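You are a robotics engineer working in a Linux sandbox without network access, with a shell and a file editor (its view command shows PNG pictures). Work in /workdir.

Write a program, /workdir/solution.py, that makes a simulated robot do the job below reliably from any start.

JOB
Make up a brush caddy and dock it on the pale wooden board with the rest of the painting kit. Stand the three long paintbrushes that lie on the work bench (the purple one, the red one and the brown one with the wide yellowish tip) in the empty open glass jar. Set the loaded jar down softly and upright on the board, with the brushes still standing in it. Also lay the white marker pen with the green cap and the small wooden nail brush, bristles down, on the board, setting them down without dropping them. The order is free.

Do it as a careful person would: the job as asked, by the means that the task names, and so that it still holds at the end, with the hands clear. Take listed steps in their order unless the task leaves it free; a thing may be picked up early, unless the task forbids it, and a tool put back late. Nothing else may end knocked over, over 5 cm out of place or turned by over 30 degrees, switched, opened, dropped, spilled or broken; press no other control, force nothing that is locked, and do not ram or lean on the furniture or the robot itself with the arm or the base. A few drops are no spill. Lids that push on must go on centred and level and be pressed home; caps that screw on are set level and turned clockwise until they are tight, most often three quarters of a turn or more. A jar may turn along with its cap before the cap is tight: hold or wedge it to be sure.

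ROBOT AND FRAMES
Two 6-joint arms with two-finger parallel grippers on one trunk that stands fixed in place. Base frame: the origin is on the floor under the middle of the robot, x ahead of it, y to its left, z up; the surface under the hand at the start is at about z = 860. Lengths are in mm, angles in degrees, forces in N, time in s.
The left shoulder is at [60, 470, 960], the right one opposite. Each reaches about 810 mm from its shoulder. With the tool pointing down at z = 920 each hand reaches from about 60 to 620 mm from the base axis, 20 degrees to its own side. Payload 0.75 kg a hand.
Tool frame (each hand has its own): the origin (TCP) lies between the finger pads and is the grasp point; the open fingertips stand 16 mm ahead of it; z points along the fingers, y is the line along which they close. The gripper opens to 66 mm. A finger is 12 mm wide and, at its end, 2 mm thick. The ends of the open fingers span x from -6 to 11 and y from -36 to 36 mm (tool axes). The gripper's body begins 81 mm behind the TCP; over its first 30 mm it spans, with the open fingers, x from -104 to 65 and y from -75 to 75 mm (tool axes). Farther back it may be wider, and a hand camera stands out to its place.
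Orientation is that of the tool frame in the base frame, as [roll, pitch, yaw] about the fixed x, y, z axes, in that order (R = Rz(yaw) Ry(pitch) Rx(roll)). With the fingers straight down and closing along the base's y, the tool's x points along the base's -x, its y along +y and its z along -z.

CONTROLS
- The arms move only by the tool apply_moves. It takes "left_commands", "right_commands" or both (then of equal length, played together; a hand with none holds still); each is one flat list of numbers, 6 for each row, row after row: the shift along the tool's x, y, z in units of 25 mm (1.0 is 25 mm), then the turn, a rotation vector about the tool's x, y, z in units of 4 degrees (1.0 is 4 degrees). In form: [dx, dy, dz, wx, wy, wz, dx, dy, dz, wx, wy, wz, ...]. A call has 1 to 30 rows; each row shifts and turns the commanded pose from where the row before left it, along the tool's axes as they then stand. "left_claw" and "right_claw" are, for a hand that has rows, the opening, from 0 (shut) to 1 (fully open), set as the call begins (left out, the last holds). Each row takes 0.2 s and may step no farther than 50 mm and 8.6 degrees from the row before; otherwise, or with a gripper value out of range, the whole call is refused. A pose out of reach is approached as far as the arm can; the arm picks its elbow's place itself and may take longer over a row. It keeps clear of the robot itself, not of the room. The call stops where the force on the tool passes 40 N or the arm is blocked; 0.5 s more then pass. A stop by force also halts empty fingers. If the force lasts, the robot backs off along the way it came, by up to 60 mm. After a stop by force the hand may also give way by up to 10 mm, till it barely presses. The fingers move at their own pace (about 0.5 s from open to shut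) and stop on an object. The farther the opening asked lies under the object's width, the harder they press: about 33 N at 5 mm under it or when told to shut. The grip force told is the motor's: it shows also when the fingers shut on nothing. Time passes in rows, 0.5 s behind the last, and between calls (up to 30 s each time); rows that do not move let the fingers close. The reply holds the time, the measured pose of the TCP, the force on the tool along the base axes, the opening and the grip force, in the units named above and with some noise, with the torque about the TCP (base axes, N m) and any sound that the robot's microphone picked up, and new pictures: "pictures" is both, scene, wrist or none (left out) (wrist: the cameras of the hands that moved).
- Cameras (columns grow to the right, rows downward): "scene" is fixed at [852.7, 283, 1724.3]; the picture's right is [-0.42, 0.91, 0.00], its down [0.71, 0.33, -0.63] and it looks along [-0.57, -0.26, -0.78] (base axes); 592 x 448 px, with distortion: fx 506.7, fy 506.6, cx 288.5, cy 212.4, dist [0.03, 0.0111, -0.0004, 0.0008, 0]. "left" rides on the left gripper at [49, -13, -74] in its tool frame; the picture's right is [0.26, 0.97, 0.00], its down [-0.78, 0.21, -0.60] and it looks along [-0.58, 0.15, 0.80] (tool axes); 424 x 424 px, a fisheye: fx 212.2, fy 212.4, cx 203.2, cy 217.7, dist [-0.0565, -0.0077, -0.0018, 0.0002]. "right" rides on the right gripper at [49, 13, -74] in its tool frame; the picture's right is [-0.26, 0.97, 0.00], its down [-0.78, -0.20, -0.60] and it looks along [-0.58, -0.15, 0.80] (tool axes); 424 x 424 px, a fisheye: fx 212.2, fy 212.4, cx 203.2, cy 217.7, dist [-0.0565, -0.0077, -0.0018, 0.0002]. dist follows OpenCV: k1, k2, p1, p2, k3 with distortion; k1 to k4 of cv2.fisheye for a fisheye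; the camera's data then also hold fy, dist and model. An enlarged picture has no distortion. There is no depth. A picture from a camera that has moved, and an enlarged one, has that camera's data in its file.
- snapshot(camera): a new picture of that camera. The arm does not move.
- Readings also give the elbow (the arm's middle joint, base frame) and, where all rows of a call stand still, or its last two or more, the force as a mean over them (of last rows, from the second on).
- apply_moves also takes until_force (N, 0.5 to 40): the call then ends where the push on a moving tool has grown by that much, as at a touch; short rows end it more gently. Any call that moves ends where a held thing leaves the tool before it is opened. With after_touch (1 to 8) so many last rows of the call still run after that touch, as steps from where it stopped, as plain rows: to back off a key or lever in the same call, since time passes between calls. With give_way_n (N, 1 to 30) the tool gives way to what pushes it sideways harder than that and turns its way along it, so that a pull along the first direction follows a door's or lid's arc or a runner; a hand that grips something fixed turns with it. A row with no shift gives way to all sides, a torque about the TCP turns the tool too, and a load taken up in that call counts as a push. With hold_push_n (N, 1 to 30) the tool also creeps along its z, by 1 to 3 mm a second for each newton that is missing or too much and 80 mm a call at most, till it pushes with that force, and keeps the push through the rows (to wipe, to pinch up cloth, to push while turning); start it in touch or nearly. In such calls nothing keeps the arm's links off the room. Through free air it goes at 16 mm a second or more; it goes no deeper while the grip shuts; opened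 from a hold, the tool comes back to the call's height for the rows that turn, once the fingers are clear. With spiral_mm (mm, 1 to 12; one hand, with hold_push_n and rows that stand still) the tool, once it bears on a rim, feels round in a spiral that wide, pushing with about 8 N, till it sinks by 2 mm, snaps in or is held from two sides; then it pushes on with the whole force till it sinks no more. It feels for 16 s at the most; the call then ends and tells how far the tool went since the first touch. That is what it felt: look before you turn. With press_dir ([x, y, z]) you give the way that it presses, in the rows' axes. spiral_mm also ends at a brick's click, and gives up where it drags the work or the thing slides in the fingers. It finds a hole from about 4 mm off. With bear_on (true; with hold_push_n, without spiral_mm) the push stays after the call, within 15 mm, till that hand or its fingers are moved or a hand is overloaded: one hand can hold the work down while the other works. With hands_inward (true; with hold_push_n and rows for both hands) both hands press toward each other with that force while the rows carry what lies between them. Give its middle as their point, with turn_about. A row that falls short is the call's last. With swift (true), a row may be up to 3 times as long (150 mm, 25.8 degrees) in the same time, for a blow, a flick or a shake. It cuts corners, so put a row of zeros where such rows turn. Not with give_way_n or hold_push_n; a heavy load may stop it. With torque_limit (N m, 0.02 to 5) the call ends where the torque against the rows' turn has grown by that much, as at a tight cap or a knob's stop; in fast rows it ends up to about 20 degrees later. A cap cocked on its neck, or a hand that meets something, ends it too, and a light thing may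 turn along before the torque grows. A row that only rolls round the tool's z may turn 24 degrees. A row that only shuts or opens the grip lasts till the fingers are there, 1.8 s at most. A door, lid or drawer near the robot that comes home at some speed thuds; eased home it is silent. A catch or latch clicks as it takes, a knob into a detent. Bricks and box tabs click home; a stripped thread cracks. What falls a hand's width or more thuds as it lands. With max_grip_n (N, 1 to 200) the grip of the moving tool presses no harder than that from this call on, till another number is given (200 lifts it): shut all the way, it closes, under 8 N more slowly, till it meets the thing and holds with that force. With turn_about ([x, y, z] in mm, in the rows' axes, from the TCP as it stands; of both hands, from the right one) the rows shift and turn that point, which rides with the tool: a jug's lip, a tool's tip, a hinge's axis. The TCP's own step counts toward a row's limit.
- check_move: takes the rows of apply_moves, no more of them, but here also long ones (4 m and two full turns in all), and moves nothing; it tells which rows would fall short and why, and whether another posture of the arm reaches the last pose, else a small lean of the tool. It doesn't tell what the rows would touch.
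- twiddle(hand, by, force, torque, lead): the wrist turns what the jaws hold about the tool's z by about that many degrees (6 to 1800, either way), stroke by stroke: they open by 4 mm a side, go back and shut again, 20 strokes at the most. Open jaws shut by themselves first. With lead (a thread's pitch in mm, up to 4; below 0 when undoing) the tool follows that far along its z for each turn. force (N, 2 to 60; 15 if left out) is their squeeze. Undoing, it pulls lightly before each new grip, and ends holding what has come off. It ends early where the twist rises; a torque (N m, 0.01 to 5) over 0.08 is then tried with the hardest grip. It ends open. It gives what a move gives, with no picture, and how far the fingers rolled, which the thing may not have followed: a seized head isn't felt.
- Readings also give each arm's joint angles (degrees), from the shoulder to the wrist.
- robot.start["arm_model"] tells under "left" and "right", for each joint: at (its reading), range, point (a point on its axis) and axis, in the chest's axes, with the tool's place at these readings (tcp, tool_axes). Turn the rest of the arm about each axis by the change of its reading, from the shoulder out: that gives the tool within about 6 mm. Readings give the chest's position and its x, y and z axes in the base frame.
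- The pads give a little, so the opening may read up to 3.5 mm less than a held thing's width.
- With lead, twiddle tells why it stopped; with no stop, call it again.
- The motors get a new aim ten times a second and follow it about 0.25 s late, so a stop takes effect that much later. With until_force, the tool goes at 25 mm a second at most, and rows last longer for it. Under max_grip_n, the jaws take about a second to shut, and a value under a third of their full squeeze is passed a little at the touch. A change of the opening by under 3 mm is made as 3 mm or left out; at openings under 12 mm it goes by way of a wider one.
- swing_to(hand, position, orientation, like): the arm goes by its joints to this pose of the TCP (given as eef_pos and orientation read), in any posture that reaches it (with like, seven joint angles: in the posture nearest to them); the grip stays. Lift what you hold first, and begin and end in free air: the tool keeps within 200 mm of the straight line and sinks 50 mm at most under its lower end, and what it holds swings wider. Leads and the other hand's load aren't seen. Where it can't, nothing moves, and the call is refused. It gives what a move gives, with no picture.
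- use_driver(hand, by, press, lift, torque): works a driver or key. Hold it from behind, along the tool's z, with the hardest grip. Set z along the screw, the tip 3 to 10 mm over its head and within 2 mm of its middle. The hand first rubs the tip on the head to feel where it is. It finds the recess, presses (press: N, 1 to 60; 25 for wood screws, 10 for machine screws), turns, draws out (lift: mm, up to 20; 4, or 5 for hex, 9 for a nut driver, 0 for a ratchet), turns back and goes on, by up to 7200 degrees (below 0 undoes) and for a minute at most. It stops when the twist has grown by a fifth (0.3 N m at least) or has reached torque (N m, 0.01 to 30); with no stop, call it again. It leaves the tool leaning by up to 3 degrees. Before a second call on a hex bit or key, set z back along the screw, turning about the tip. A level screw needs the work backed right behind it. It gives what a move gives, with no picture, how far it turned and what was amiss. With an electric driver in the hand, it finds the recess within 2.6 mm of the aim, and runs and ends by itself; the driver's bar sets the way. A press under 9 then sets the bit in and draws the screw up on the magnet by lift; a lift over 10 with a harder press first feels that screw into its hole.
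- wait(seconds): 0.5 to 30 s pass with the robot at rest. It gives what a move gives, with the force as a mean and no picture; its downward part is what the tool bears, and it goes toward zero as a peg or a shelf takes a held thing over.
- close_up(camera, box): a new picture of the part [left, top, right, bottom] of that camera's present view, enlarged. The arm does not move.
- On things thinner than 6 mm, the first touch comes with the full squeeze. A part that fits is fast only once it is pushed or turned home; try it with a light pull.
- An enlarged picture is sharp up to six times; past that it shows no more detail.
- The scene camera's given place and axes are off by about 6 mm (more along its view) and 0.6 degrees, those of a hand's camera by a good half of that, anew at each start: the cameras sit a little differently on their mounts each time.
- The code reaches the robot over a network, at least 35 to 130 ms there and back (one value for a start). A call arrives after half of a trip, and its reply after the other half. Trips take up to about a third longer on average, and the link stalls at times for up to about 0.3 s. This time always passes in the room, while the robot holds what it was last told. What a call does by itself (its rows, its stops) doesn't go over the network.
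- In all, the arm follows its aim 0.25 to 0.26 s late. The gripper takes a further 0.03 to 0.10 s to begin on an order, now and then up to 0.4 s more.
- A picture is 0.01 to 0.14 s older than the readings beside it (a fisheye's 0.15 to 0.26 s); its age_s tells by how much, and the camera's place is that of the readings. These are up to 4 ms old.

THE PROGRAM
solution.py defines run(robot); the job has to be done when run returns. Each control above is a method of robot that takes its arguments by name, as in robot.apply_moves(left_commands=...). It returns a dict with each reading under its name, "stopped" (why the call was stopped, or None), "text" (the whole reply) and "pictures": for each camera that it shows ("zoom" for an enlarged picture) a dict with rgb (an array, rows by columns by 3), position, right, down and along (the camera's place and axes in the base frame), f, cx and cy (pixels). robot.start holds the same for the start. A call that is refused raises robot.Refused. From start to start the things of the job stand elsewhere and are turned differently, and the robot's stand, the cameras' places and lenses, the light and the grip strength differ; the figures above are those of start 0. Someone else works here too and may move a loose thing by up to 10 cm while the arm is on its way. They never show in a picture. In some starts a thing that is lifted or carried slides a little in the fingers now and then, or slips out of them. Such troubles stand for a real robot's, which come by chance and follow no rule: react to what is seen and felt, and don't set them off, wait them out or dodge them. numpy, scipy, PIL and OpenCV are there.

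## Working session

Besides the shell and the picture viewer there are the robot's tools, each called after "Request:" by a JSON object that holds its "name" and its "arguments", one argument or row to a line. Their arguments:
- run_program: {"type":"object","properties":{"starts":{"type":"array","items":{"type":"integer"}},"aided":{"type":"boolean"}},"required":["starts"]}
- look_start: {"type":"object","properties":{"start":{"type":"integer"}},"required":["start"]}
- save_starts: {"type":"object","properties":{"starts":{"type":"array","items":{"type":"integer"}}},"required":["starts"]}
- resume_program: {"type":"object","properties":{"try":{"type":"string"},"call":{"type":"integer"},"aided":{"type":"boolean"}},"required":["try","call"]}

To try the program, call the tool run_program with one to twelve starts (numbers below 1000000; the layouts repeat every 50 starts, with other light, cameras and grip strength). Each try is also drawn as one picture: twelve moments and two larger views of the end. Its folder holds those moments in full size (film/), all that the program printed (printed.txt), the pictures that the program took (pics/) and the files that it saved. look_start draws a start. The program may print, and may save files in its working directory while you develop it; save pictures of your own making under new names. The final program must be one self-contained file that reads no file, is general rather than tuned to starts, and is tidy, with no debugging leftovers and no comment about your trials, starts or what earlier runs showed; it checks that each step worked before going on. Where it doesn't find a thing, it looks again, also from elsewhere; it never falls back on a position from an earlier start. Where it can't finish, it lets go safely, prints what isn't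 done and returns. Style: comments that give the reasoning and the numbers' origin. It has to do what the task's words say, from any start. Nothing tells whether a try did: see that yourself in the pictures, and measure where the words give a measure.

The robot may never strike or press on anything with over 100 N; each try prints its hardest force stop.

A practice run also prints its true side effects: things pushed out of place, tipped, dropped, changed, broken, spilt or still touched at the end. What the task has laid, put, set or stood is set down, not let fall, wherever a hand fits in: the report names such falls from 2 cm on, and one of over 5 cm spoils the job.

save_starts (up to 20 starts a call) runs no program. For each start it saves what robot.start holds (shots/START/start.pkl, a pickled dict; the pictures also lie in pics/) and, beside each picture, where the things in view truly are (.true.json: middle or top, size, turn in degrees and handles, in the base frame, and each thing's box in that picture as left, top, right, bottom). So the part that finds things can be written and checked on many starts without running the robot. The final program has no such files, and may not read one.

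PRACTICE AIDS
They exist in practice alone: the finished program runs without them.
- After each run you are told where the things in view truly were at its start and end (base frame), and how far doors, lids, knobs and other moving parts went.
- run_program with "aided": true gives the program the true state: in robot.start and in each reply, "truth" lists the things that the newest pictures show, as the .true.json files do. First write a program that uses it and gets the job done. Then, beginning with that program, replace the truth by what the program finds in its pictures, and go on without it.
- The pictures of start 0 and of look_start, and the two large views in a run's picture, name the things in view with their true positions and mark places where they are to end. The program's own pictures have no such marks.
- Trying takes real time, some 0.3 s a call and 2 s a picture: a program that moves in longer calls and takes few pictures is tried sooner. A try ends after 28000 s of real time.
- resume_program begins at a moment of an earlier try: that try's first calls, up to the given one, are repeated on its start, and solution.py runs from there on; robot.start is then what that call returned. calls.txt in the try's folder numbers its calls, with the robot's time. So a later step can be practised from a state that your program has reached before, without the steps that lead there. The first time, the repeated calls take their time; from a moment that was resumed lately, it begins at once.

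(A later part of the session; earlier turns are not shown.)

```bash
cd /workdir; cat dev/p3_arm.py dev/p4_scene.py
```

```text
# ---------------------------------------------------------------------- arms

class Trouble(Exception):
    """A step did not work; whoever catches this looks again and retries."""


# Friction holds each joint this many degrees short of its command, on the side it
# comes from (half the gap between the two ways of reaching one pose).
JOINT_LAG = np.array([0.18, 1.0, 0.55, 0.2, 0.3, 0.2])
FULL_GAP = 66.0


class Arm:
    """One arm, moved to poses in the base frame with its joints' lag made up for."""

    def __init__(self, robot, side):
        self.robot, self.side = robot, side
        self.lag = np.zeros(6)          # command minus reading, joint by joint
        self.held = None                # the grasp, while a thing is in the fingers
        self.read(robot.start)

    def read(self, reply):
        self.reply = reply
        self.p = np.array(reply[self.side + "_eef_pos"], float)
        self.R = Rotation.from_euler("xyz", reply[self.side + "_orientation"], degrees=True).as_matrix()
        self.gap = reply[self.side + "_finger_gap"]
        self.q = joints_for(self.side, self.p, self.R)

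    def send(self, rows, gap=None, look=None, **options):
        if gap is not None:
            options[self.side + "_claw"] = float(np.clip(gap / FULL_GAP, 0, 1))
        if look:
            options["pictures"] = look
        options[self.side + "_commands"] = [float(v) for row in rows for v in row]
        self.read(self.robot.apply_moves(**options))

    def route(self, start, p, R, step):
        """Joint angles along a straight line of the TCP; None if part of it is out of reach.

        A wide turn follows the wrist's own joints, which keeps them off their limits."""
        p0, R0 = pose_at(self.side, start)
        end = joints_for(self.side, p, R)
        if end is None:
            return None
        swing = Rotation.from_matrix(R0.T @ R).as_rotvec()
        wide = np.linalg.norm(swing) > 0.4 or abs(end[3] + end[5] - start[3] - start[5]) > 90
        if wide:
            axes = [pose_at(self.side, start + (end - start) * t)[1] for t in np.linspace(0, 1, 9)]
            arc = 8 * max(Rotation.from_matrix(a.T @ b).magnitude() for a, b in zip(axes, axes[1:]))
        else:
            arc = np.linalg.norm(swing)
        # 6.5 of the 8.6 degrees that a row may turn: the rest is for the lag's share.
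        count = int(max(1, np.ceil(np.linalg.norm(p - p0) / step), np.ceil(np.degrees(arc) / 6.5)))
        path = []
        for t in np.arange(1, count + 1) / count:
            Rt = (pose_at(self.side, start + (end - start) * t)[1] if wide
                  else R0 @ Rotation.from_rotvec(swing * t).as_matrix())
            q = joints_for(self.side, p0 + (p - p0) * t, Rt)
            if q is None or np.any(q < JOINT_LOW) or np.any(q > JOINT_HIGH):
                return None
            path.append(q)
        return path

    def follow(self, path, gap=None, look=None, **options):
        """Run through joint angles, each commanded beyond its aim by the joint's lag."""
        start, before, lag = self.q, self.q, self.lag
        p0, R0 = pose_at(self.side, self.q + lag)
        rows = []
        for q in path:
            # A joint that is to move by 0.1 degree or more needs its whole lag ahead of it.
            weight = np.minimum(np.abs(q - before) / 0.1, 1)
            lag = lag * (1 - weight) + JOINT_LAG * np.sign(q - before) * weight
            p1, R1 = pose_at(self.side, q + lag)
            swing = np.degrees(Rotation.from_matrix(R0.T @ R1).as_rotvec())
            parts = int(np.ceil(max(np.linalg.norm(p1 - p0) / 49, np.linalg.norm(swing) / 8.5, 1e-3)))
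            for _ in range(parts):
                rows.append(np.concatenate([R0.T @ (p1 - p0) / parts / 25, swing / parts / 4]))
                R0 = R0 @ Rotation.from_rotvec(np.radians(swing) / parts).as_matrix()
            p0, before = p1, q
        if look:
            rows.append(np.zeros(6))    # a hand camera's picture is up to 0.26 s old
        for first in range(0, len(rows), 30):
            self.send(rows[first:first + 30], gap, look if first + 30 >= len(rows) else None, **options)
            if self.reply["stopped"]:
                self.lag = np.zeros(6)  # a stop takes the command back to where the tool got
                return False
        # A joint that has just travelled sits at the edge of its friction band.
        travelled = np.abs(self.q - start) > 1.5
        self.lag = np.where(travelled, lag, np.clip(path[-1] + lag - self.q, -JOINT_LAG, JOINT_LAG))
        return True

    def path_to(self, p, R, step):
        path = self.route(self.q, np.asarray(p, float), R, step)
        if path is None:
            raise Trouble("the %s hand cannot get to %s" % (self.side, np.round(p)))
        return path

    def go(self, p, R=None, step=35, within=None, **options):
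        """Move straight to a pose; with `within`, correct till the reading is that near (mm)."""
        R = self.R if R is None else R
        for _ in range(4):
            if not self.follow(self.path_to(p, R, step), **options):
                raise Trouble("the %s hand was stopped: %s" % (self.side, self.reply["stopped"]))
            if within is None or np.linalg.norm(self.p - p) < within:
                break

    def touch_down(self, lowest):
        """Sink till the tool bears on something; False if it finds nothing above the height `lowest`.

        Friction would trip a stop on force, but a held push discounts it. At 3 N the tool
        creeps by about 7 mm a second, so a call that gains under 2 mm has met the ground."""
        while self.p[2] > lowest:
            height = self.p[2]
            self.send([np.zeros(6)] * 9, hold_push_n=3, press_dir=[float(v) for v in -UP @ self.R])
            if self.reply["stopped"] or self.p[2] > height - 2:
                return True
        return False

    def grip(self, gap, rows=4, **options):
        self.send([np.zeros(6)] * rows, gap, **options)

    def holds(self):
        """Whether the opening is that of the held thing; the pads give by up to 3.5 mm."""
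        return self.held is not None and -5 < self.gap - THINGS[self.held.name]["width"] < 6

    def bodies(self):
        """The hand and its load in the tool frame."""
        return hand_bodies(self.gap) + ([self.held.load()] if self.held else [])

    def silhouette(self):
        """Bodies in the base frame that cover the whole arm, with 10 mm for its errors."""
        cube = block((-1, 1), (-1, 1), (-1, 1))
        hand = [self.p + (body[:, None] + 10 * cube).reshape(-1, 3) @ self.R.T for body in self.bodies()]
        joints = [SHOULDER[self.side], np.array(self.reply[self.side + "_elbow"]), self.p - WRIST_TO_TCP * self.R[:, 2]]
        return hand + [np.vstack([a + 45 * cube, b + 45 * cube]) for a, b in zip(joints, joints[1:])]

    def view(self):
        """What the hand camera showed at the end of the last move."""
        fingers = [self.p + body @ self.R.T for body in finger_bodies(self.gap)]
        return View(self.reply["pictures"][self.side], fingers)


# --------------------------------------------------------------------- scene

class Scene:
    """What is known of the bench, kept up to date with the fixed camera."""

    def __init__(self, robot, arms):
        self.robot, self.arms = robot, arms
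        self.aim = np.eye(3)            # turns the camera's given axes into its true ones
        self.seen = {}                  # name: its last sighting
        self.standing = {}              # brush in the jar: the way that it leans
        self.overview = View(robot.start["pictures"]["scene"])
        self.clutter = np.empty((0, 3))

    def view(self, picture):
        return View(dict(picture, **{axis: self.aim @ picture[axis] for axis in ("right", "down", "along")}))

    def snapshot(self):
        return self.unblocked(self.view(self.robot.snapshot(camera="scene")["pictures"]["scene"]))

    def close_up(self, p, radius):
        """An enlarged picture of all that lies within `radius` of a point."""
        size = np.array(self.overview.clear.shape[::-1])
        half = radius * self.overview.camera["f"] / np.linalg.norm(p - self.overview.position) * size / size[1]
        middle = np.clip(self.overview.project(p), half, size - half)
        box = [int(v) for v in (*(middle - half), *(middle + half))]
        return self.view(self.robot.close_up(camera="scene", box=box)["pictures"]["zoom"])

    def jar_close_up(self, jar):
        return self.close_up(jar.p + UP * JAR_HEIGHT, 105)

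    def unblocked(self, view):
        return view.without([body for arm in self.arms.values() for body in arm.silhouette()])

    def apart_from(self, view, name):
        """The view less the known things that could hide `name` or pass for it."""
        hiding = [thing.body(3) for thing in self.seen.values() if thing.name not in (name, "board", "jar")]
        if name != "jar" and "jar" in self.seen:
            hiding += [*jar_bodies(self.seen["jar"].p), *self.fans()]
        return view.without(hiding)

    def fans(self):
        """Where each standing brush may be. Its tip is at the wall and it rests on the far rim,
        which leans it by 20 to 31 degrees; the next ones may push it round along the rim."""
        rim = self.seen["jar"].p + UP * JAR_HEIGHT
        return [np.array([rim + heading(azimuth + swing) * (17 + s * np.sin(lean)) + UP * s * np.cos(lean)
                          for swing in range(-45, 46, 15) for lean in np.radians([20, 31]) for s in range(0, 116, 15)])
                for azimuth in self.standing.values()]

    def obstacles(self, *apart):
        """Points on all known things but those named."""
        things = [thing.surface() for thing in self.seen.values() if thing.name not in apart]
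        fans = self.fans() if "jar" in self.seen and "standing" not in apart else []
        return np.vstack([np.empty((0, 3)), *things, *fans])

    def on_board(self, name):
        """Whether a thing rests on the board, with no more than its very ends over the edge."""
        thing, board = self.seen.get(name), self.seen.get("board")
        return bool(thing and board and thing.p[2] > BENCH_Z and board.inset(thing.ring(0)) > -8)

    def changed(self, view, thing):
        """Whether what can be seen of a thing's place looks different from the last survey."""
        ring = thing.ring(THINGS[thing.name]["level"], 0.95)[:, None]
        return np.mean(change_map(self.apart_from(view, thing.name), self.overview, ring) > 0.7) > 0.08

    def hidden(self, view, thing):
        """Whether so much of a thing is out of sight that it can't be expected to be recognised."""
        return self.apart_from(view, thing.name).sample(thing.ring(THINGS[thing.name]["level"])[:, None])[1].mean() < 0.75

    def rises_from_jar(self, brush):
        """Whether a brush that seems to lie on the bench is a standing one: it starts in the jar's mouth."""
        jar = self.seen.get("jar")
        if jar is None or not self.standing:
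            return False
        line = brush.place([(x, 0, 5) for x in range(-160, 161, 5)])
        return np.linalg.norm(self.overview.cast(line, jar.p + UP * JAR_HEIGHT) - jar.p - UP * JAR_HEIGHT, axis=1).min() < MOUTH_RADIUS

    def board_in_place(self):
        """Whether the board still lies where it did, judged by what the arm leaves in sight of it."""
        board = self.seen["board"]
        fit = scan(self.apart_from(self.snapshot(), "board"), "board", board.p, 110, [board.yaw], 2)[0]
        return fit.score > 0.2 and np.linalg.norm(fit.p - board.p) < 8

    def places_for(self, view, name):
        """Rough sightings of a thing, on the bench or on the board."""
        view = self.apart_from(view, name)
        if name != "nail brush" or "board" not in self.seen:
            return candidates(view, name)
        board = self.seen["board"]
        on_board = scan(view, name, board.p + UP * BOARD_HEIGHT, 90, np.arange(0, 180, 4), 1.5, count=3)
        return candidates(view.without([board.body(3)]), name) + [fit for fit in on_board if self.changed(view, fit)]

    def inspect(self, rough):
        """A rough sighting checked and fitted in a close-up."""
        name, kind = rough.name, THINGS[rough.name]
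        if name != "board" and "board" in self.seen:
            # A thing on the board appears where one on the bench would lie 13 mm farther off.
            raised = self.overview.cast(rough.p + UP * kind["level"], UP * (BENCH_Z + BOARD_HEIGHT + kind["level"]))
            if self.seen["board"].inset(raised) > 0:
                rough = Sighting(name, raised - UP * kind["level"], rough.yaw)
        if name == "jar":
            return fit_rim(self.unblocked(self.jar_close_up(rough)), rough, 28)
        view = self.unblocked(self.close_up(rough.p, kind["outline"].max() + 45))
        return refine(self.apart_from(view, name), rough, reach=20, swing=8)

    def confirm(self, roughs):
        """Keep the first of the rough sightings that a close-up bears out."""
        for rough in roughs:
            fit = self.inspect(rough)
            if fit.score > THINGS[fit.name]["enough"]:
                self.seen[fit.name] = fit
                return True
        return False

    def survey(self):
        """Look at the whole bench, and find anew each thing whose place looks different.

        Things that can hide others come first, and the brushes that should be standing last."""
        view = self.snapshot()
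        carried = [arm.held.name for arm in self.arms.values() if arm.held]
        for name in sorted(THINGS, key=lambda name: name in self.standing):
            last = self.seen.get(name)
            if name in carried or last and (not self.changed(view, last) or self.confirm([last])):
                continue
            roughs = self.places_for(view, name)
            if name in self.standing:   # it is looked for only in case it has fallen out
                roughs = [rough for rough in roughs if rough.score > 0.55 and not self.rises_from_jar(rough)]
            if not self.confirm(roughs) and last and not self.hidden(view, last):
                del self.seen[name]
        self.overview = view
        self.clutter = clutter(self.apart_from(view, None).without([t.body(8) for t in self.seen.values()]))

    def bare_spots(self, around):
        """Points of the bench, up to 270 mm from a point, with nothing but bench for 25 mm all round."""
        points = View.grid(at_height(around, BENCH_Z), (270, 270), 5)
        colours, seen = self.snapshot().sample(points, 5)
        bare = seen & (colours.min(-1) > 0.7) & (np.ptp(colours, axis=-1) < 0.12)
        return points[::6, ::6][cv2.erode(bare.astype(np.uint8), disc(11))[::6, ::6] > 0]
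```

```bash
cd /workdir; cat dev/p5_plan.py
```

```text
# ------------------------------------------------------------------ planning

class Solid:
    """Convex bodies that move as one, for measuring how near they come to points."""

    def __init__(self, bodies):
        faces = [np.unique(ConvexHull(body).equations.round(2), axis=0) for body in bodies]
        self.corners, self.faces = np.vstack(bodies), np.vstack(faces)
        self.firsts = np.cumsum([0] + [len(f) for f in faces[:-1]])

    def clearance(self, points, p=0.0, R=np.eye(3)):
        """The least distance (30 at most, below 0 inside) of the points from the bodies at a pose."""
        own = (points - p) @ R
        own = own[np.all((own > self.corners.min(0) - 30) & (own < self.corners.max(0) + 30), axis=1)]
        if not len(own):
            return 30.0
        beyond = own @ self.faces[:, :3].T + self.faces[:, 3]
        return min(np.maximum.reduceat(beyond, self.firsts, axis=1).min(), 30.0)


class Grasp:
    """A way to hold a thing: the tool's axes and place in the thing's own frame.

    The tool's x points along `azimuth` there; it is leant by `tilt` and rolled about the thing's length."""

    def __init__(self, side, name, azimuth, tilt, roll=0):
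        self.side, self.name, self.azimuth, self.tilt, self.roll = side, name, azimuth, tilt, roll
        self.axes = turn([1, 0, 0], roll) @ tool_axes(azimuth, tilt)
        self.place = THINGS[name]["grip"] - self.axes[:, 2] * THINGS[name]["ahead"]

    def rolled(self, roll):
        """The same hold on a round thing, turned about its length."""
        return Grasp(self.side, self.name, self.azimuth, self.tilt, roll)

    def load(self):
        return (Sighting(self.name, np.zeros(3)).body() - self.place) @ self.axes

    def at(self, thing, above=0):
        """The tool's pose with the thing at a sighting, or that much above it."""
        return thing.place(self.place)[0] + UP * above, turn(UP, thing.yaw) @ self.axes

    def upright(self, tip, azimuth, lean):
        """The tool's pose with a brush on end, its bristles up and leaning away from the hand."""
        R, square = turn(UP, azimuth) @ turn([0, 1, 0], lean - 90), self.rolled(0)
        own_tip = THINGS[self.name]["outline"].min(0)[0], 0, THINGS[self.name]["level"]
        return tip + R @ (square.place - own_tip), R @ square.axes


def cheapest(options):
    """The (cost, choice) pair of least cost."""
    return min(options, key=lambda option: option[0], default=(np.inf, None))


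def crowding(room, wanted):
    return max(wanted - room, 0) ** 2 / wanted


# Places on the board (x, y, yaw in its frame) that leave the most room: 11 mm round each thing.
LAYOUT = {"marker": (-4, -43.4, 0), "nail brush": (-38.6, 16.8, 139), "jar": (45, 20, 0)}
# A brush's way into the jar: its tip's height, how far that is toward the hand, and the lean.
# It ends almost as it will rest, with the tip at the near wall, so that it has no way to fall.
WAY_IN = [(JAR_HEIGHT + 14, 3, 5), (JAR_HEIGHT - 30, 5, 12), (11, 17, 20)]
HOVER = 60      # from here the hand camera sees a whole brush


class Planner:
    """Chooses hands, grasps, places and routes, by their cost in reach and in room."""

    def __init__(self, scene):
        self.scene = scene

    def cost(self, side, poses, hand, obstacles):
        total = 0.0
        for p, R in poses:
            q = reachable(side, p, R)
            if q is None:
                return np.inf
            # A stretched elbow, a straight wrist or a joint near its end leaves no room for corrections.
            total += (max(55 - q[2], 0) / 10 + max(30 - q[4], 0) / 6
                      + np.maximum(12 - np.minimum(q - JOINT_LOW, JOINT_HIGH - q), 0).sum() / 6)
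            # One view overrates the clutter's height, so it counts for less than known things.
            total += (crowding(hand.clearance(obstacles, p, R), 22)
                      + crowding(hand.clearance(self.scene.clutter, p, R), 22) / 4)
        return total

    def grasps(self, name):
        """(cost, grasp) for each way to pick a thing up that is within reach."""
        thing, hand = self.scene.seen[name], Solid(hand_bodies(THINGS[name]["gap"]))
        obstacles = self.scene.obstacles(name, "board" if thing.p[2] > BENCH_Z else None)
        if name == "jar":       # from the robot's side, the hand halfway down so as to stay under the brushes
            azimuths, tilts, best, rolls = range(110, 251, 10), (-35, -45, -55), -45, [0]
        elif name in BRUSHES:   # leant toward the handle, the hand will slope down toward the jar
            azimuths, tilts, best, rolls = [180], range(-20, 26, 5), 15, [0, 10, -10, 20, -20]
        else:
            azimuths, tilts, best = [0, 180], range(-40, 31, 10), 0
            rolls = [0, 15, -15] if name == "marker" else [0]
        for side, azimuth, tilt in product(SHOULDER, azimuths, tilts):
            options = []
            for roll in rolls:
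                grasp = Grasp(side, name, azimuth, tilt, roll)
                poses = [grasp.at(thing), self.before_jar(grasp, thing) if name == "jar" else grasp.at(thing, HOVER)]
                options.append((self.cost(side, poses, hand, obstacles) + abs(tilt - best) / 10 + abs(roll) / 5, grasp))
            cost, grasp = cheapest(options)
            if cost < np.inf:
                yield cost, grasp

    @staticmethod
    def before_jar(grasp, jar):
        """The pose in front of the jar from which the fingers slide level round its neck."""
        p, R = grasp.at(jar)
        return p + 55 * heading(jar.yaw + grasp.azimuth), R

    def setting(self, grasp, spot):
        """(cost, (grasp, spot)) of the best way to set a thing down at a spot, turned as it may be."""
        name = grasp.name
        hand = Solid(hand_bodies(THINGS[name]["width"] + 10))
        obstacles = self.scene.obstacles(name, "board", "standing" if name == "jar" else None)
        options = []
        for swing, roll in product((0, 20, -20, 40, -40) if name == "jar" else (0, 180),
                                   (0, 15, -15, 30, -30) if name == "marker" else [0]):
            hold, turned = grasp.rolled(roll), Sighting(name, spot.p, (0 if name == "jar" else spot.yaw) + swing)
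            cost = self.cost(grasp.side, [hold.at(turned), hold.at(turned, 40)], hand, obstacles)
            options.append((cost + abs(roll) / 5 + abs(wrap(swing, 180)) / 40, (hold, turned)))
        return cheapest(options)

    def standing(self, grasp):
        """(cost, azimuth) of the best side from which to stand a brush in the jar."""
        jar, hand = self.scene.seen["jar"], Solid(hand_bodies(24))
        obstacles = self.scene.obstacles(grasp.name, "standing")
        # Near straight ahead, both hands lean their brushes the same way, clear of the hand that comes next.
        return cheapest((self.cost(grasp.side, [grasp.upright(jar.p + UP * height, azimuth, lean)
                                                for height, lean in ((JAR_HEIGHT + 30, 5), (11, 20))], hand, obstacles)
                         + abs(azimuth) / 25, azimuth) for azimuth in range(-70, 71, 10))

    def gauging_spot(self, grasp, azimuth):
        """A bare spot near the jar on which the held brush can be stood on end, or None."""
        jar, hand = self.scene.seen["jar"], Solid(hand_bodies(10) + [grasp.rolled(0).load()])
        obstacles, options = self.scene.obstacles(grasp.name), []
        for spot in self.scene.bare_spots(jar.p):
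            # Near the jar the arm errs alike; 130 mm off, the jar can't have been pushed there meanwhile.
            distance = np.linalg.norm(spot - jar.p)
            if distance > 130:
                poses = [grasp.upright(spot + UP * height, azimuth, WAY_IN[0][2]) for height in (-20, 30)]
                options.append((self.cost(grasp.side, poses, hand, obstacles) + distance / 40, spot))
        cost, spot = cheapest(options)
        return spot if cost < 25 else None

    def best_grasp(self, name, spot=None):
        """(cost, grasp) for picking a thing up and bringing it to its place."""
        best = np.inf, None
        for cost, grasp in sorted(self.grasps(name), key=lambda option: option[0]):
            if cost < best[0]:
                onward = self.standing(grasp) if name in BRUSHES else self.setting(grasp, spot)
                best = cheapest([best, (cost + onward[0], grasp)])
        return best

    def cost_after_docking(self, name, spots):
        """What moving a thing would cost if the jar stood on the board already."""
        later = copy.copy(self.scene)
        later.seen = dict(later.seen, jar=Sighting("jar", spots["jar"].p))
        return Planner(later).best_grasp(name, spots.get(name))[0]

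    def spots(self, mirror):
        """The layout on the board as it lies now, mirrored along its length and its width by two signs."""
        board = self.scene.seen["board"]
        return {name: Sighting(name, board.place(np.multiply((x, y), mirror))[0] + UP * BOARD_HEIGHT,
                               board.yaw + yaw * mirror[0] * mirror[1]) for name, (x, y, yaw) in LAYOUT.items()}

    def layout(self, laid):
        """The spots that agree with what is laid; on an empty board, those that are easiest to reach."""
        options = []
        for mirror in product((1, -1), repeat=2):
            spots = self.spots(mirror)
            if laid:
                cost = sum(np.linalg.norm(self.scene.seen[name].p - spots[name].p) for name in laid)
            else:   # the board may overhang the near edge of the bench, so the heavy jar goes far from that
                cost = -spots["jar"].p[0] / 15 + sum(min(self.best_grasp(name, spots[name])[0], 50)
                                                     for name in LAYOUT if name in self.scene.seen)
            options.append((cost, spots))
        return cheapest(options)[1]

    def roomiest(self, name, spots):
        """(room, spot): a thing's spot, shifted to where the others leave it the most room."""
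        scene, spot = self.scene, spots[name]
        others = [scene.seen[other] if scene.on_board(other) else spots[other] for other in LAYOUT if other != name]
        points = np.vstack([other.ring(5) for other in others])
        solid, ring, options = Solid([spot.body()]), spot.ring(0), []
        for shift in View.grid(np.zeros(3), (24, 24), 2).reshape(-1, 3):
            # Being near the edge does less harm than landing on something.
            room = min(solid.clearance(points, shift), scene.seen["board"].inset(ring + shift) + 2)
            options.append((np.linalg.norm(shift) / 20 - room, (room, Sighting(name, spot.p + shift, spot.yaw))))
        return cheapest(options)[1]

    def route(self, arm, p, R):
        """Poses on the lowest way to a pose that keeps the hand and its load clear of everything."""
        name = arm.held and arm.held.name
        solid = Solid(arm.bodies())
        obstacles = self.scene.obstacles(name)
        wanted = 16 if name == "jar" else 28        # the lower the jar is carried, the less a slip can harm it
        options = []
        for rise, pull in product((0, 20, 40, 70, 110, 160, 220), (0, 80)):
            level = min(arm.p[2], p[2]) + rise
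            stops = [(self.raised(arm.side, at, axes, level, pull), axes) for at, axes in ((arm.p, arm.R), (p, R))]
            stops.append((p, R))
            path = [arm.q]
            for at, axes in stops:
                leg = arm.route(path[-1], at, axes, 15)
                if leg is None:
                    break
                path += leg
            else:
                cost = len(path) / 10 + pull / 40
                for at, axes in (pose_at(arm.side, q) for q in path):
                    lowest = at[2] + (solid.corners @ axes[2]).min() - BENCH_Z
                    cost += (crowding(min(solid.clearance(obstacles, at, axes), lowest), wanted)
                             + crowding(solid.clearance(self.scene.clutter, at, axes), wanted) / 4)
                options.append((cost, stops))
        if not options:
            raise Trouble("the %s hand has no way to %s" % (arm.side, np.round(p)))
        return cheapest(options)[1]

    @staticmethod
    def raised(side, p, R, level, pull):
        """A point over p at the level, drawn toward the shoulder by `pull` and as far as reach demands."""
        inward = unit(at_height(SHOULDER[side] - p, 0))
        for extra in range(0, 200, 10):
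            point = at_height(p, max(p[2], level)) + inward * (pull + extra)
            if reachable(side, point, R) is not None:
                return point
        return at_height(p, max(p[2], level))
```

```bash
cd /workdir; cat dev/p6_job.py
```

```text
# ----------------------------------------------------------------------- job

DOWN = tool_axes(180, 0)
SIGN = {"left": 1, "right": -1}
TRIES = 6       # for each thing
ROUNDS = 6 * TRIES + 1


class JarMoved(Exception):
    """The jar is no longer where the brush was being aimed."""


class Job:
    def __init__(self, robot):
        self.arms = {side: Arm(robot, side) for side in SHOULDER}
        self.scene = Scene(robot, self.arms)
        self.planner = Planner(self.scene)
        self.placed = set()             # set down on the board by the hand, and not touched since
        self.tries = Counter()          # how often each thing has been searched for or reached for

    def travel(self, arm, p, R, step=35, **options):
        """Go to a pose by a clear route; the options apply to the last leg."""
        for at, axes in self.planner.route(arm, p, R)[:-1]:
            if np.linalg.norm(at - p) > 5 and (np.linalg.norm(at - arm.p) > 5 or axes is R):
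                arm.go(at, axes, step, within=5 if arm.held else None)
        arm.go(p, R, step, **options)

    def park(self):
        """Both hands high and to the sides, where they hide nothing from the fixed camera."""
        for side, arm in self.arms.items():
            p = np.array([240.0, 450.0 * SIGN[side], 1100.0])
            if np.linalg.norm(arm.p - p) > 25:
                self.travel(arm, p, DOWN, step=45)

    def calibrate(self):
        """Aim the fixed camera by the fingers; as given, it is off by up to 25 mm at the bench."""
        scene, swings = self.scene, []
        for side, arm in self.arms.items():
            p, R = np.array([450.0, 140.0 * SIGN[side], 1030.0]), tool_axes(180 - 20 * SIGN[side], -45)
            self.park()
            before = scene.close_up(p, 105)
            self.travel(arm, p, R, step=45, gap=FULL_GAP)
            shift, score = fit_fingers(scene.close_up(p, 105), before, arm.p, arm.R, arm.gap, 35)
            if score > 0.5:
                ray = arm.p - before.position
                swings.append(np.cross(unit(ray + shift), unit(ray)))
        if swings:
            scene.aim = Rotation.from_rotvec(np.mean(swings, axis=0)).as_matrix()

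    def search(self, name):
        """Look for a thing from above with the hand cameras."""
        for y, side in product((360.0, 120.0), SHOULDER):
            arm = self.arms[side]
            self.travel(arm, np.array([340.0, y * SIGN[side], 1090.0]), DOWN, gap=FULL_GAP, look="wrist")
            best = candidates(self.scene.apart_from(arm.view(), name), name)[0]
            self.park()
            if self.scene.confirm([best]):
                return
            if best.score > THINGS[name]["enough"] + 0.15 and name not in ("board", "jar"):
                self.scene.seen[name] = best        # the hand camera will check it again before the grip
                return

    def lift(self, arm, grasp, height):
        """Shut the fingers on a thing and raise it."""
        arm.grip(0)
        arm.held = grasp
        del self.scene.seen[grasp.name]
        self.scene.standing.pop(grasp.name, None)
        self.placed.discard(grasp.name)
        if arm.holds():
            arm.go(arm.p + UP * height, step=8, within=4)
        if not arm.holds():
            raise Trouble("the fingers did not get the %s (opening %.0f mm)" % (grasp.name, arm.gap))

    def pick(self, arm, grasp):
        """Pick up a thing that lies flat, homing in on it with the hand camera."""
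        name, kind, thing = grasp.name, THINGS[grasp.name], self.scene.seen[grasp.name]
        self.travel(arm, *grasp.at(thing, HOVER), gap=kind["gap"], look="wrist")
        for next_height in (22, None):
            fit = scan(arm.view(), name, thing.p, 25, thing.yaw + np.arange(-8, 9), 1)[0]
            if fit.score < kind["enough"] - 0.1:
                raise Trouble("the %s is not where it was" % name)
            thing = fit
            if next_height:
                arm.go(*grasp.at(thing, next_height), step=15, within=3, look="wrist")
        arm.go(*grasp.at(thing, 10), step=8)
        if name == "nail brush":        # held by its wood alone, so that the fingers will stay above the marker
            arm.go(*grasp.at(thing), step=5, within=2.5)
        else:                           # the fingertips have to get down to the bench
            lowest = grasp.at(thing, -15)[0][2]
            arm.touch_down(lowest)
            if grasp.roll:              # the lower finger of a rolled hand rises as they close
                arm.grip(kind["width"] + 9)
                arm.touch_down(lowest)
        self.lift(arm, grasp, 30)
        return thing

    def load_error(self, arm, grasp):
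        """How far the held thing hangs from where the readings put it (up to 10 mm), if a close-up shows that."""
        axes = arm.R @ grasp.axes.T
        believed = Sighting(grasp.name, arm.p - axes @ grasp.place, bearing(axes[:, 0]))
        view = self.scene.close_up(arm.p, 105)
        if grasp.name == "jar":
            fit = fit_rim(view, believed, 16)
        else:
            fit = fit_held(view, believed, arm.p, arm.R, arm.gap, 16)
        return fit.p - believed.p if fit.score > 0.45 else np.zeros(3)

    def set_down(self, arm, grasp, spot, error=0.0):
        """Lower the held thing till it bears, open just enough to free it, and draw back."""
        name = grasp.name
        p, R = grasp.at(spot)
        p = p - error
        arm.go(p + UP * 20, R, step=6, within=2.5)
        arm.go(p + UP * 14, R, step=3)
        arm.touch_down(p[2] - 20)
        if not arm.holds():
            raise Trouble("the %s has left the fingers" % name)
        arm.grip(min(THINGS[name]["width"] + 12, FULL_GAP))
        arm.held = None
        self.scene.seen[name] = spot
        if name == "jar":
            self.scene.standing = {brush: azimuth + spot.yaw for brush, azimuth in self.scene.standing.items()}
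            spot.yaw = 0.0
        arm.go(arm.p - R[:, 2] * 60, R, step=10)

    def laid(self):
        return [name for name in LAYOUT if name in self.placed and self.scene.on_board(name)]

    def bring_to_board(self, arm, grasp, origin, spots):
        """Set the held thing down on the board, which is checked once more from just above it."""
        name, scene = grasp.name, self.scene
        for _ in range(3):
            cost, way = self.planner.setting(grasp, self.planner.roomiest(name, spots)[1])
            if cost == np.inf:
                break
            hold, spot = way
            self.travel(arm, *hold.at(spot, 25), step=12 if name == "jar" else 20, within=4, look="wrist")
            if scene.board_in_place():
                self.set_down(arm, hold, spot, self.load_error(arm, hold))
                self.placed.add(name)
                return
            self.travel(arm, *grasp.at(origin, 30), step=12)
            scene.survey()
            if "board" not in scene.seen:
                break
            spots = self.planner.layout(self.laid())
        raise Trouble("the %s cannot be brought to the board" % name)

    def pick_jar(self, arm, grasp):
        """Take the jar by its neck. The fingers clear that by 3 mm a side, so they are aimed in a close-up."""
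        scene, jar = self.scene, self.scene.seen["jar"]
        before = scene.jar_close_up(jar)
        self.travel(arm, *self.planner.before_jar(grasp, jar), gap=FULL_GAP, within=2, look="wrist")
        view = scene.jar_close_up(jar)
        rim = fit_rim(scene.unblocked(view), jar, 8)
        if rim.score < THINGS["jar"]["enough"]:
            raise Trouble("the jar is not where it was")
        shift, score = fit_fingers(view, before, arm.p, arm.R, arm.gap, 18)
        if score < 0.45:
            raise Trouble("the fingers do not show beside the jar")
        jar = Sighting("jar", rim.p - shift)
        p, R = grasp.at(jar)
        arm.go(p + 36 * heading(grasp.azimuth), R, step=10, within=1.5, look="wrist")
        arm.go(p, R, step=6, within=2.5)
        self.lift(arm, grasp, 18)
        return jar

    def gauge(self, arm, grasp, azimuth):
        """How much higher the held brush's tip is than the readings put it, felt by standing it on the bench.

        That may be 20 mm either way, and one camera can't tell it from an error to the side."""
        spot = self.planner.gauging_spot(grasp, azimuth)
        if spot is None:
            return 0.0
        p, R = grasp.upright(spot, azimuth, WAY_IN[0][2])
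        self.travel(arm, p + UP * 45, R, step=30, within=6)
        arm.go(p + UP * 25, R, step=8)
        touched = arm.touch_down(p[2] - 28)
        error = p[2] - arm.p[2]
        arm.go(p + UP * 60, R, step=20)
        if not touched or not arm.holds() or error < -30:
            raise Trouble("the %s has slipped in the fingers" % grasp.name)
        return error

    def sight_tip(self, arm, pose, tip, azimuth, before):
        """How far the held brush's tip appears from `tip`, where the pose should put it; None if it doesn't show."""
        view = self.scene.jar_close_up(self.scene.seen["jar"])
        if not self.jar_in_place(view):
            raise JarMoved
        p, R = pose
        believed = arm.p + arm.R @ R.T @ (tip - p)
        shift, score = fit_tip(view, before, believed, turn(heading(azimuth + 90), WAY_IN[0][2]) @ UP, 35)
        return shift if score > 0.6 else None

    def tip_error(self, arm, grasp, azimuth, error, before):
        """Hold the brush on end beside the jar's mouth and see how far its tip is off to the side."""
        jar, lean = self.scene.seen["jar"], WAY_IN[0][2]
        axis = turn(heading(azimuth + 90), lean) @ UP

        def darkness(tip):      # the dark handle shows best against a pale background
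            axes = np.column_stack([axis, unit(np.cross(axis, before.position - tip))])
            return np.mean(before.sample(View.grid(tip + 25 * axis, (55, 14), 2, axes))[0][..., 1] < 0.6)

        tips = [jar.p + UP * (JAR_HEIGHT + 25) + 45 * heading(azimuth + swing) for swing in range(120, 241, 30)]
        tips = [tip for tip in tips if reachable(arm.side, *grasp.upright(tip - error, azimuth, lean)) is not None]
        for tip in sorted(tips, key=darkness)[:3]:
            pose = grasp.upright(tip - error, azimuth, lean)
            self.travel(arm, *pose, step=30, within=4)
            shift = self.sight_tip(arm, pose, tip, azimuth, before)
            if shift is not None:
                return shift
        raise Trouble("the tip of the %s does not show" % grasp.name)

    def jar_in_place(self, view):
        return fit_rim(self.scene.unblocked(view), self.scene.seen["jar"], 6).score > THINGS["jar"]["enough"] - 0.1

    def stand_in_jar(self, arm, grasp, origin):
        """Stand the held brush in the jar, handle first."""
        name, scene = grasp.name, self.scene
        for _ in range(3):
            cost, azimuth = self.planner.standing(grasp)
            if cost == np.inf:
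                break
            try:
                self.lower_into_jar(arm, self.aim_at_jar(arm, grasp, azimuth))
            except JarMoved:
                self.travel(arm, *grasp.at(origin, 30), step=30)
                scene.survey()
                if "jar" in scene.seen:
                    continue
                break
            scene.standing[name] = azimuth
            self.placed.discard("jar")      # the jar is to be set down with all three in it
            return
        raise Trouble("the %s cannot be brought to the jar" % name)

    def aim_at_jar(self, arm, grasp, azimuth):
        """Bring the held brush's tip over the jar's mouth; gives the poses that lead in from there."""
        scene, jar = self.scene, self.scene.seen["jar"]
        error = UP * self.gauge(arm, grasp, azimuth)
        before = scene.jar_close_up(jar)
        error = error + self.tip_error(arm, grasp, azimuth, error, before)
        # Each brush goes in beside those before it, not onto them.
        foot = jar.p + heading(azimuth + 90) * SIGN[arm.side] * 8 * min(len(scene.standing), 1)
        tips = [(foot + UP * height - heading(azimuth) * near, lean) for height, near, lean in WAY_IN]
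        for _ in range(3):
            poses = [grasp.upright(tip - error, azimuth, lean) for tip, lean in tips]
            arm.go(*poses[0], step=15, within=3)
            shift = self.sight_tip(arm, poses[0], tips[0][0], azimuth, before)
            if shift is None or np.linalg.norm(shift) < 5:      # it may not show against another brush
                return poses
            error = error + shift
        raise Trouble("the tip of the %s does not stay over the jar" % grasp.name)

    def lower_into_jar(self, arm, poses):
        """Lower the brush till its tip is about 5 mm above the jar's floor, let go and draw back."""
        try:
            arm.go(*poses[1], step=10)
            arm.go(*poses[2], step=8)
            if not arm.holds() or arm.p[2] > poses[2][0][2] + 12:
                raise Trouble("the %s does not go into the jar" % arm.held.name)
        except Trouble:
            for pose in poses[::-1]:
                arm.go(*pose, step=10)
            raise
        arm.grip(24)
        arm.held = None
        arm.go(arm.p - arm.R[:, 2] * 70, step=15)

    def move(self, grasp, spots):
        """Pick a thing up and bring it to its place; failing that, put it back."""
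        arm, origin = self.arms[grasp.side], self.scene.seen[grasp.name]
        try:
            origin = self.pick_jar(arm, grasp) if grasp.name == "jar" else self.pick(arm, grasp)
            if grasp.name in BRUSHES:
                self.stand_in_jar(arm, grasp, origin)
            else:
                self.bring_to_board(arm, grasp, origin, spots)
        finally:
            if arm.holds():
                self.travel(arm, *grasp.at(origin, 22), step=12)
                self.set_down(arm, grasp, origin)
            elif arm.held:
                arm.held = None
                arm.grip(THINGS[grasp.name]["gap"])

    def undone(self):
        done = self.laid() + [name for name in self.scene.standing if name not in self.scene.seen]
        return [name for name in ("marker", "nail brush", *BRUSHES, "jar") if name not in done]

    def step(self):
        """Move the thing that is easiest now; False if there is none left to try.

        The board's things come first, while the hand has room there, and the jar comes last."""
        scene, planner = self.scene, self.planner
        undone = [name for name in self.undone() if self.tries[name] < TRIES]
        for name in dict.fromkeys(["board", "jar", *undone]):
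            if name not in scene.seen and self.tries[name] < TRIES:
                self.tries[name] += 2
                self.search(name)
        spots = planner.layout(self.laid()) if "board" in scene.seen else {}
        plans = {name: planner.best_grasp(name, spots.get(name)) for name in undone
                 if name in scene.seen and ("jar" in scene.seen if name in BRUSHES else spots)}
        jar_plan = plans.pop("jar", (np.inf, None))
        order = {"marker": 0, "nail brush": 10}
        _, name = cheapest((plans[name][0] + order.get(name, 20) + 8 * self.tries[name], name) for name in plans)
        cost, grasp = plans.get(name, (np.inf, None))
        # A jar that stands out of a hand's reach, or in its way, is brought to the board first.
        if cost > 7 and jar_plan[0] < np.inf and (
                cost == np.inf or not scene.on_board("jar") and planner.cost_after_docking(name, spots) < cost - 6):
            cost, grasp = jar_plan
        if cost == np.inf:
            return False
        self.tries[grasp.name] += 1
        self.move(grasp, spots)
        return True


def run(robot):
    job = Job(robot)
    job.calibrate()
    for _ in range(ROUNDS):
        try:
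            job.park()
            job.scene.survey()
            if not job.undone() or not job.step():
                break
        except (Trouble, robot.Refused) as trouble:
            print("Looking again:", trouble)
    undone = job.undone()
    print("Not in place: " + ", ".join(undone) if undone else "The caddy and the kit are on the board.")
```

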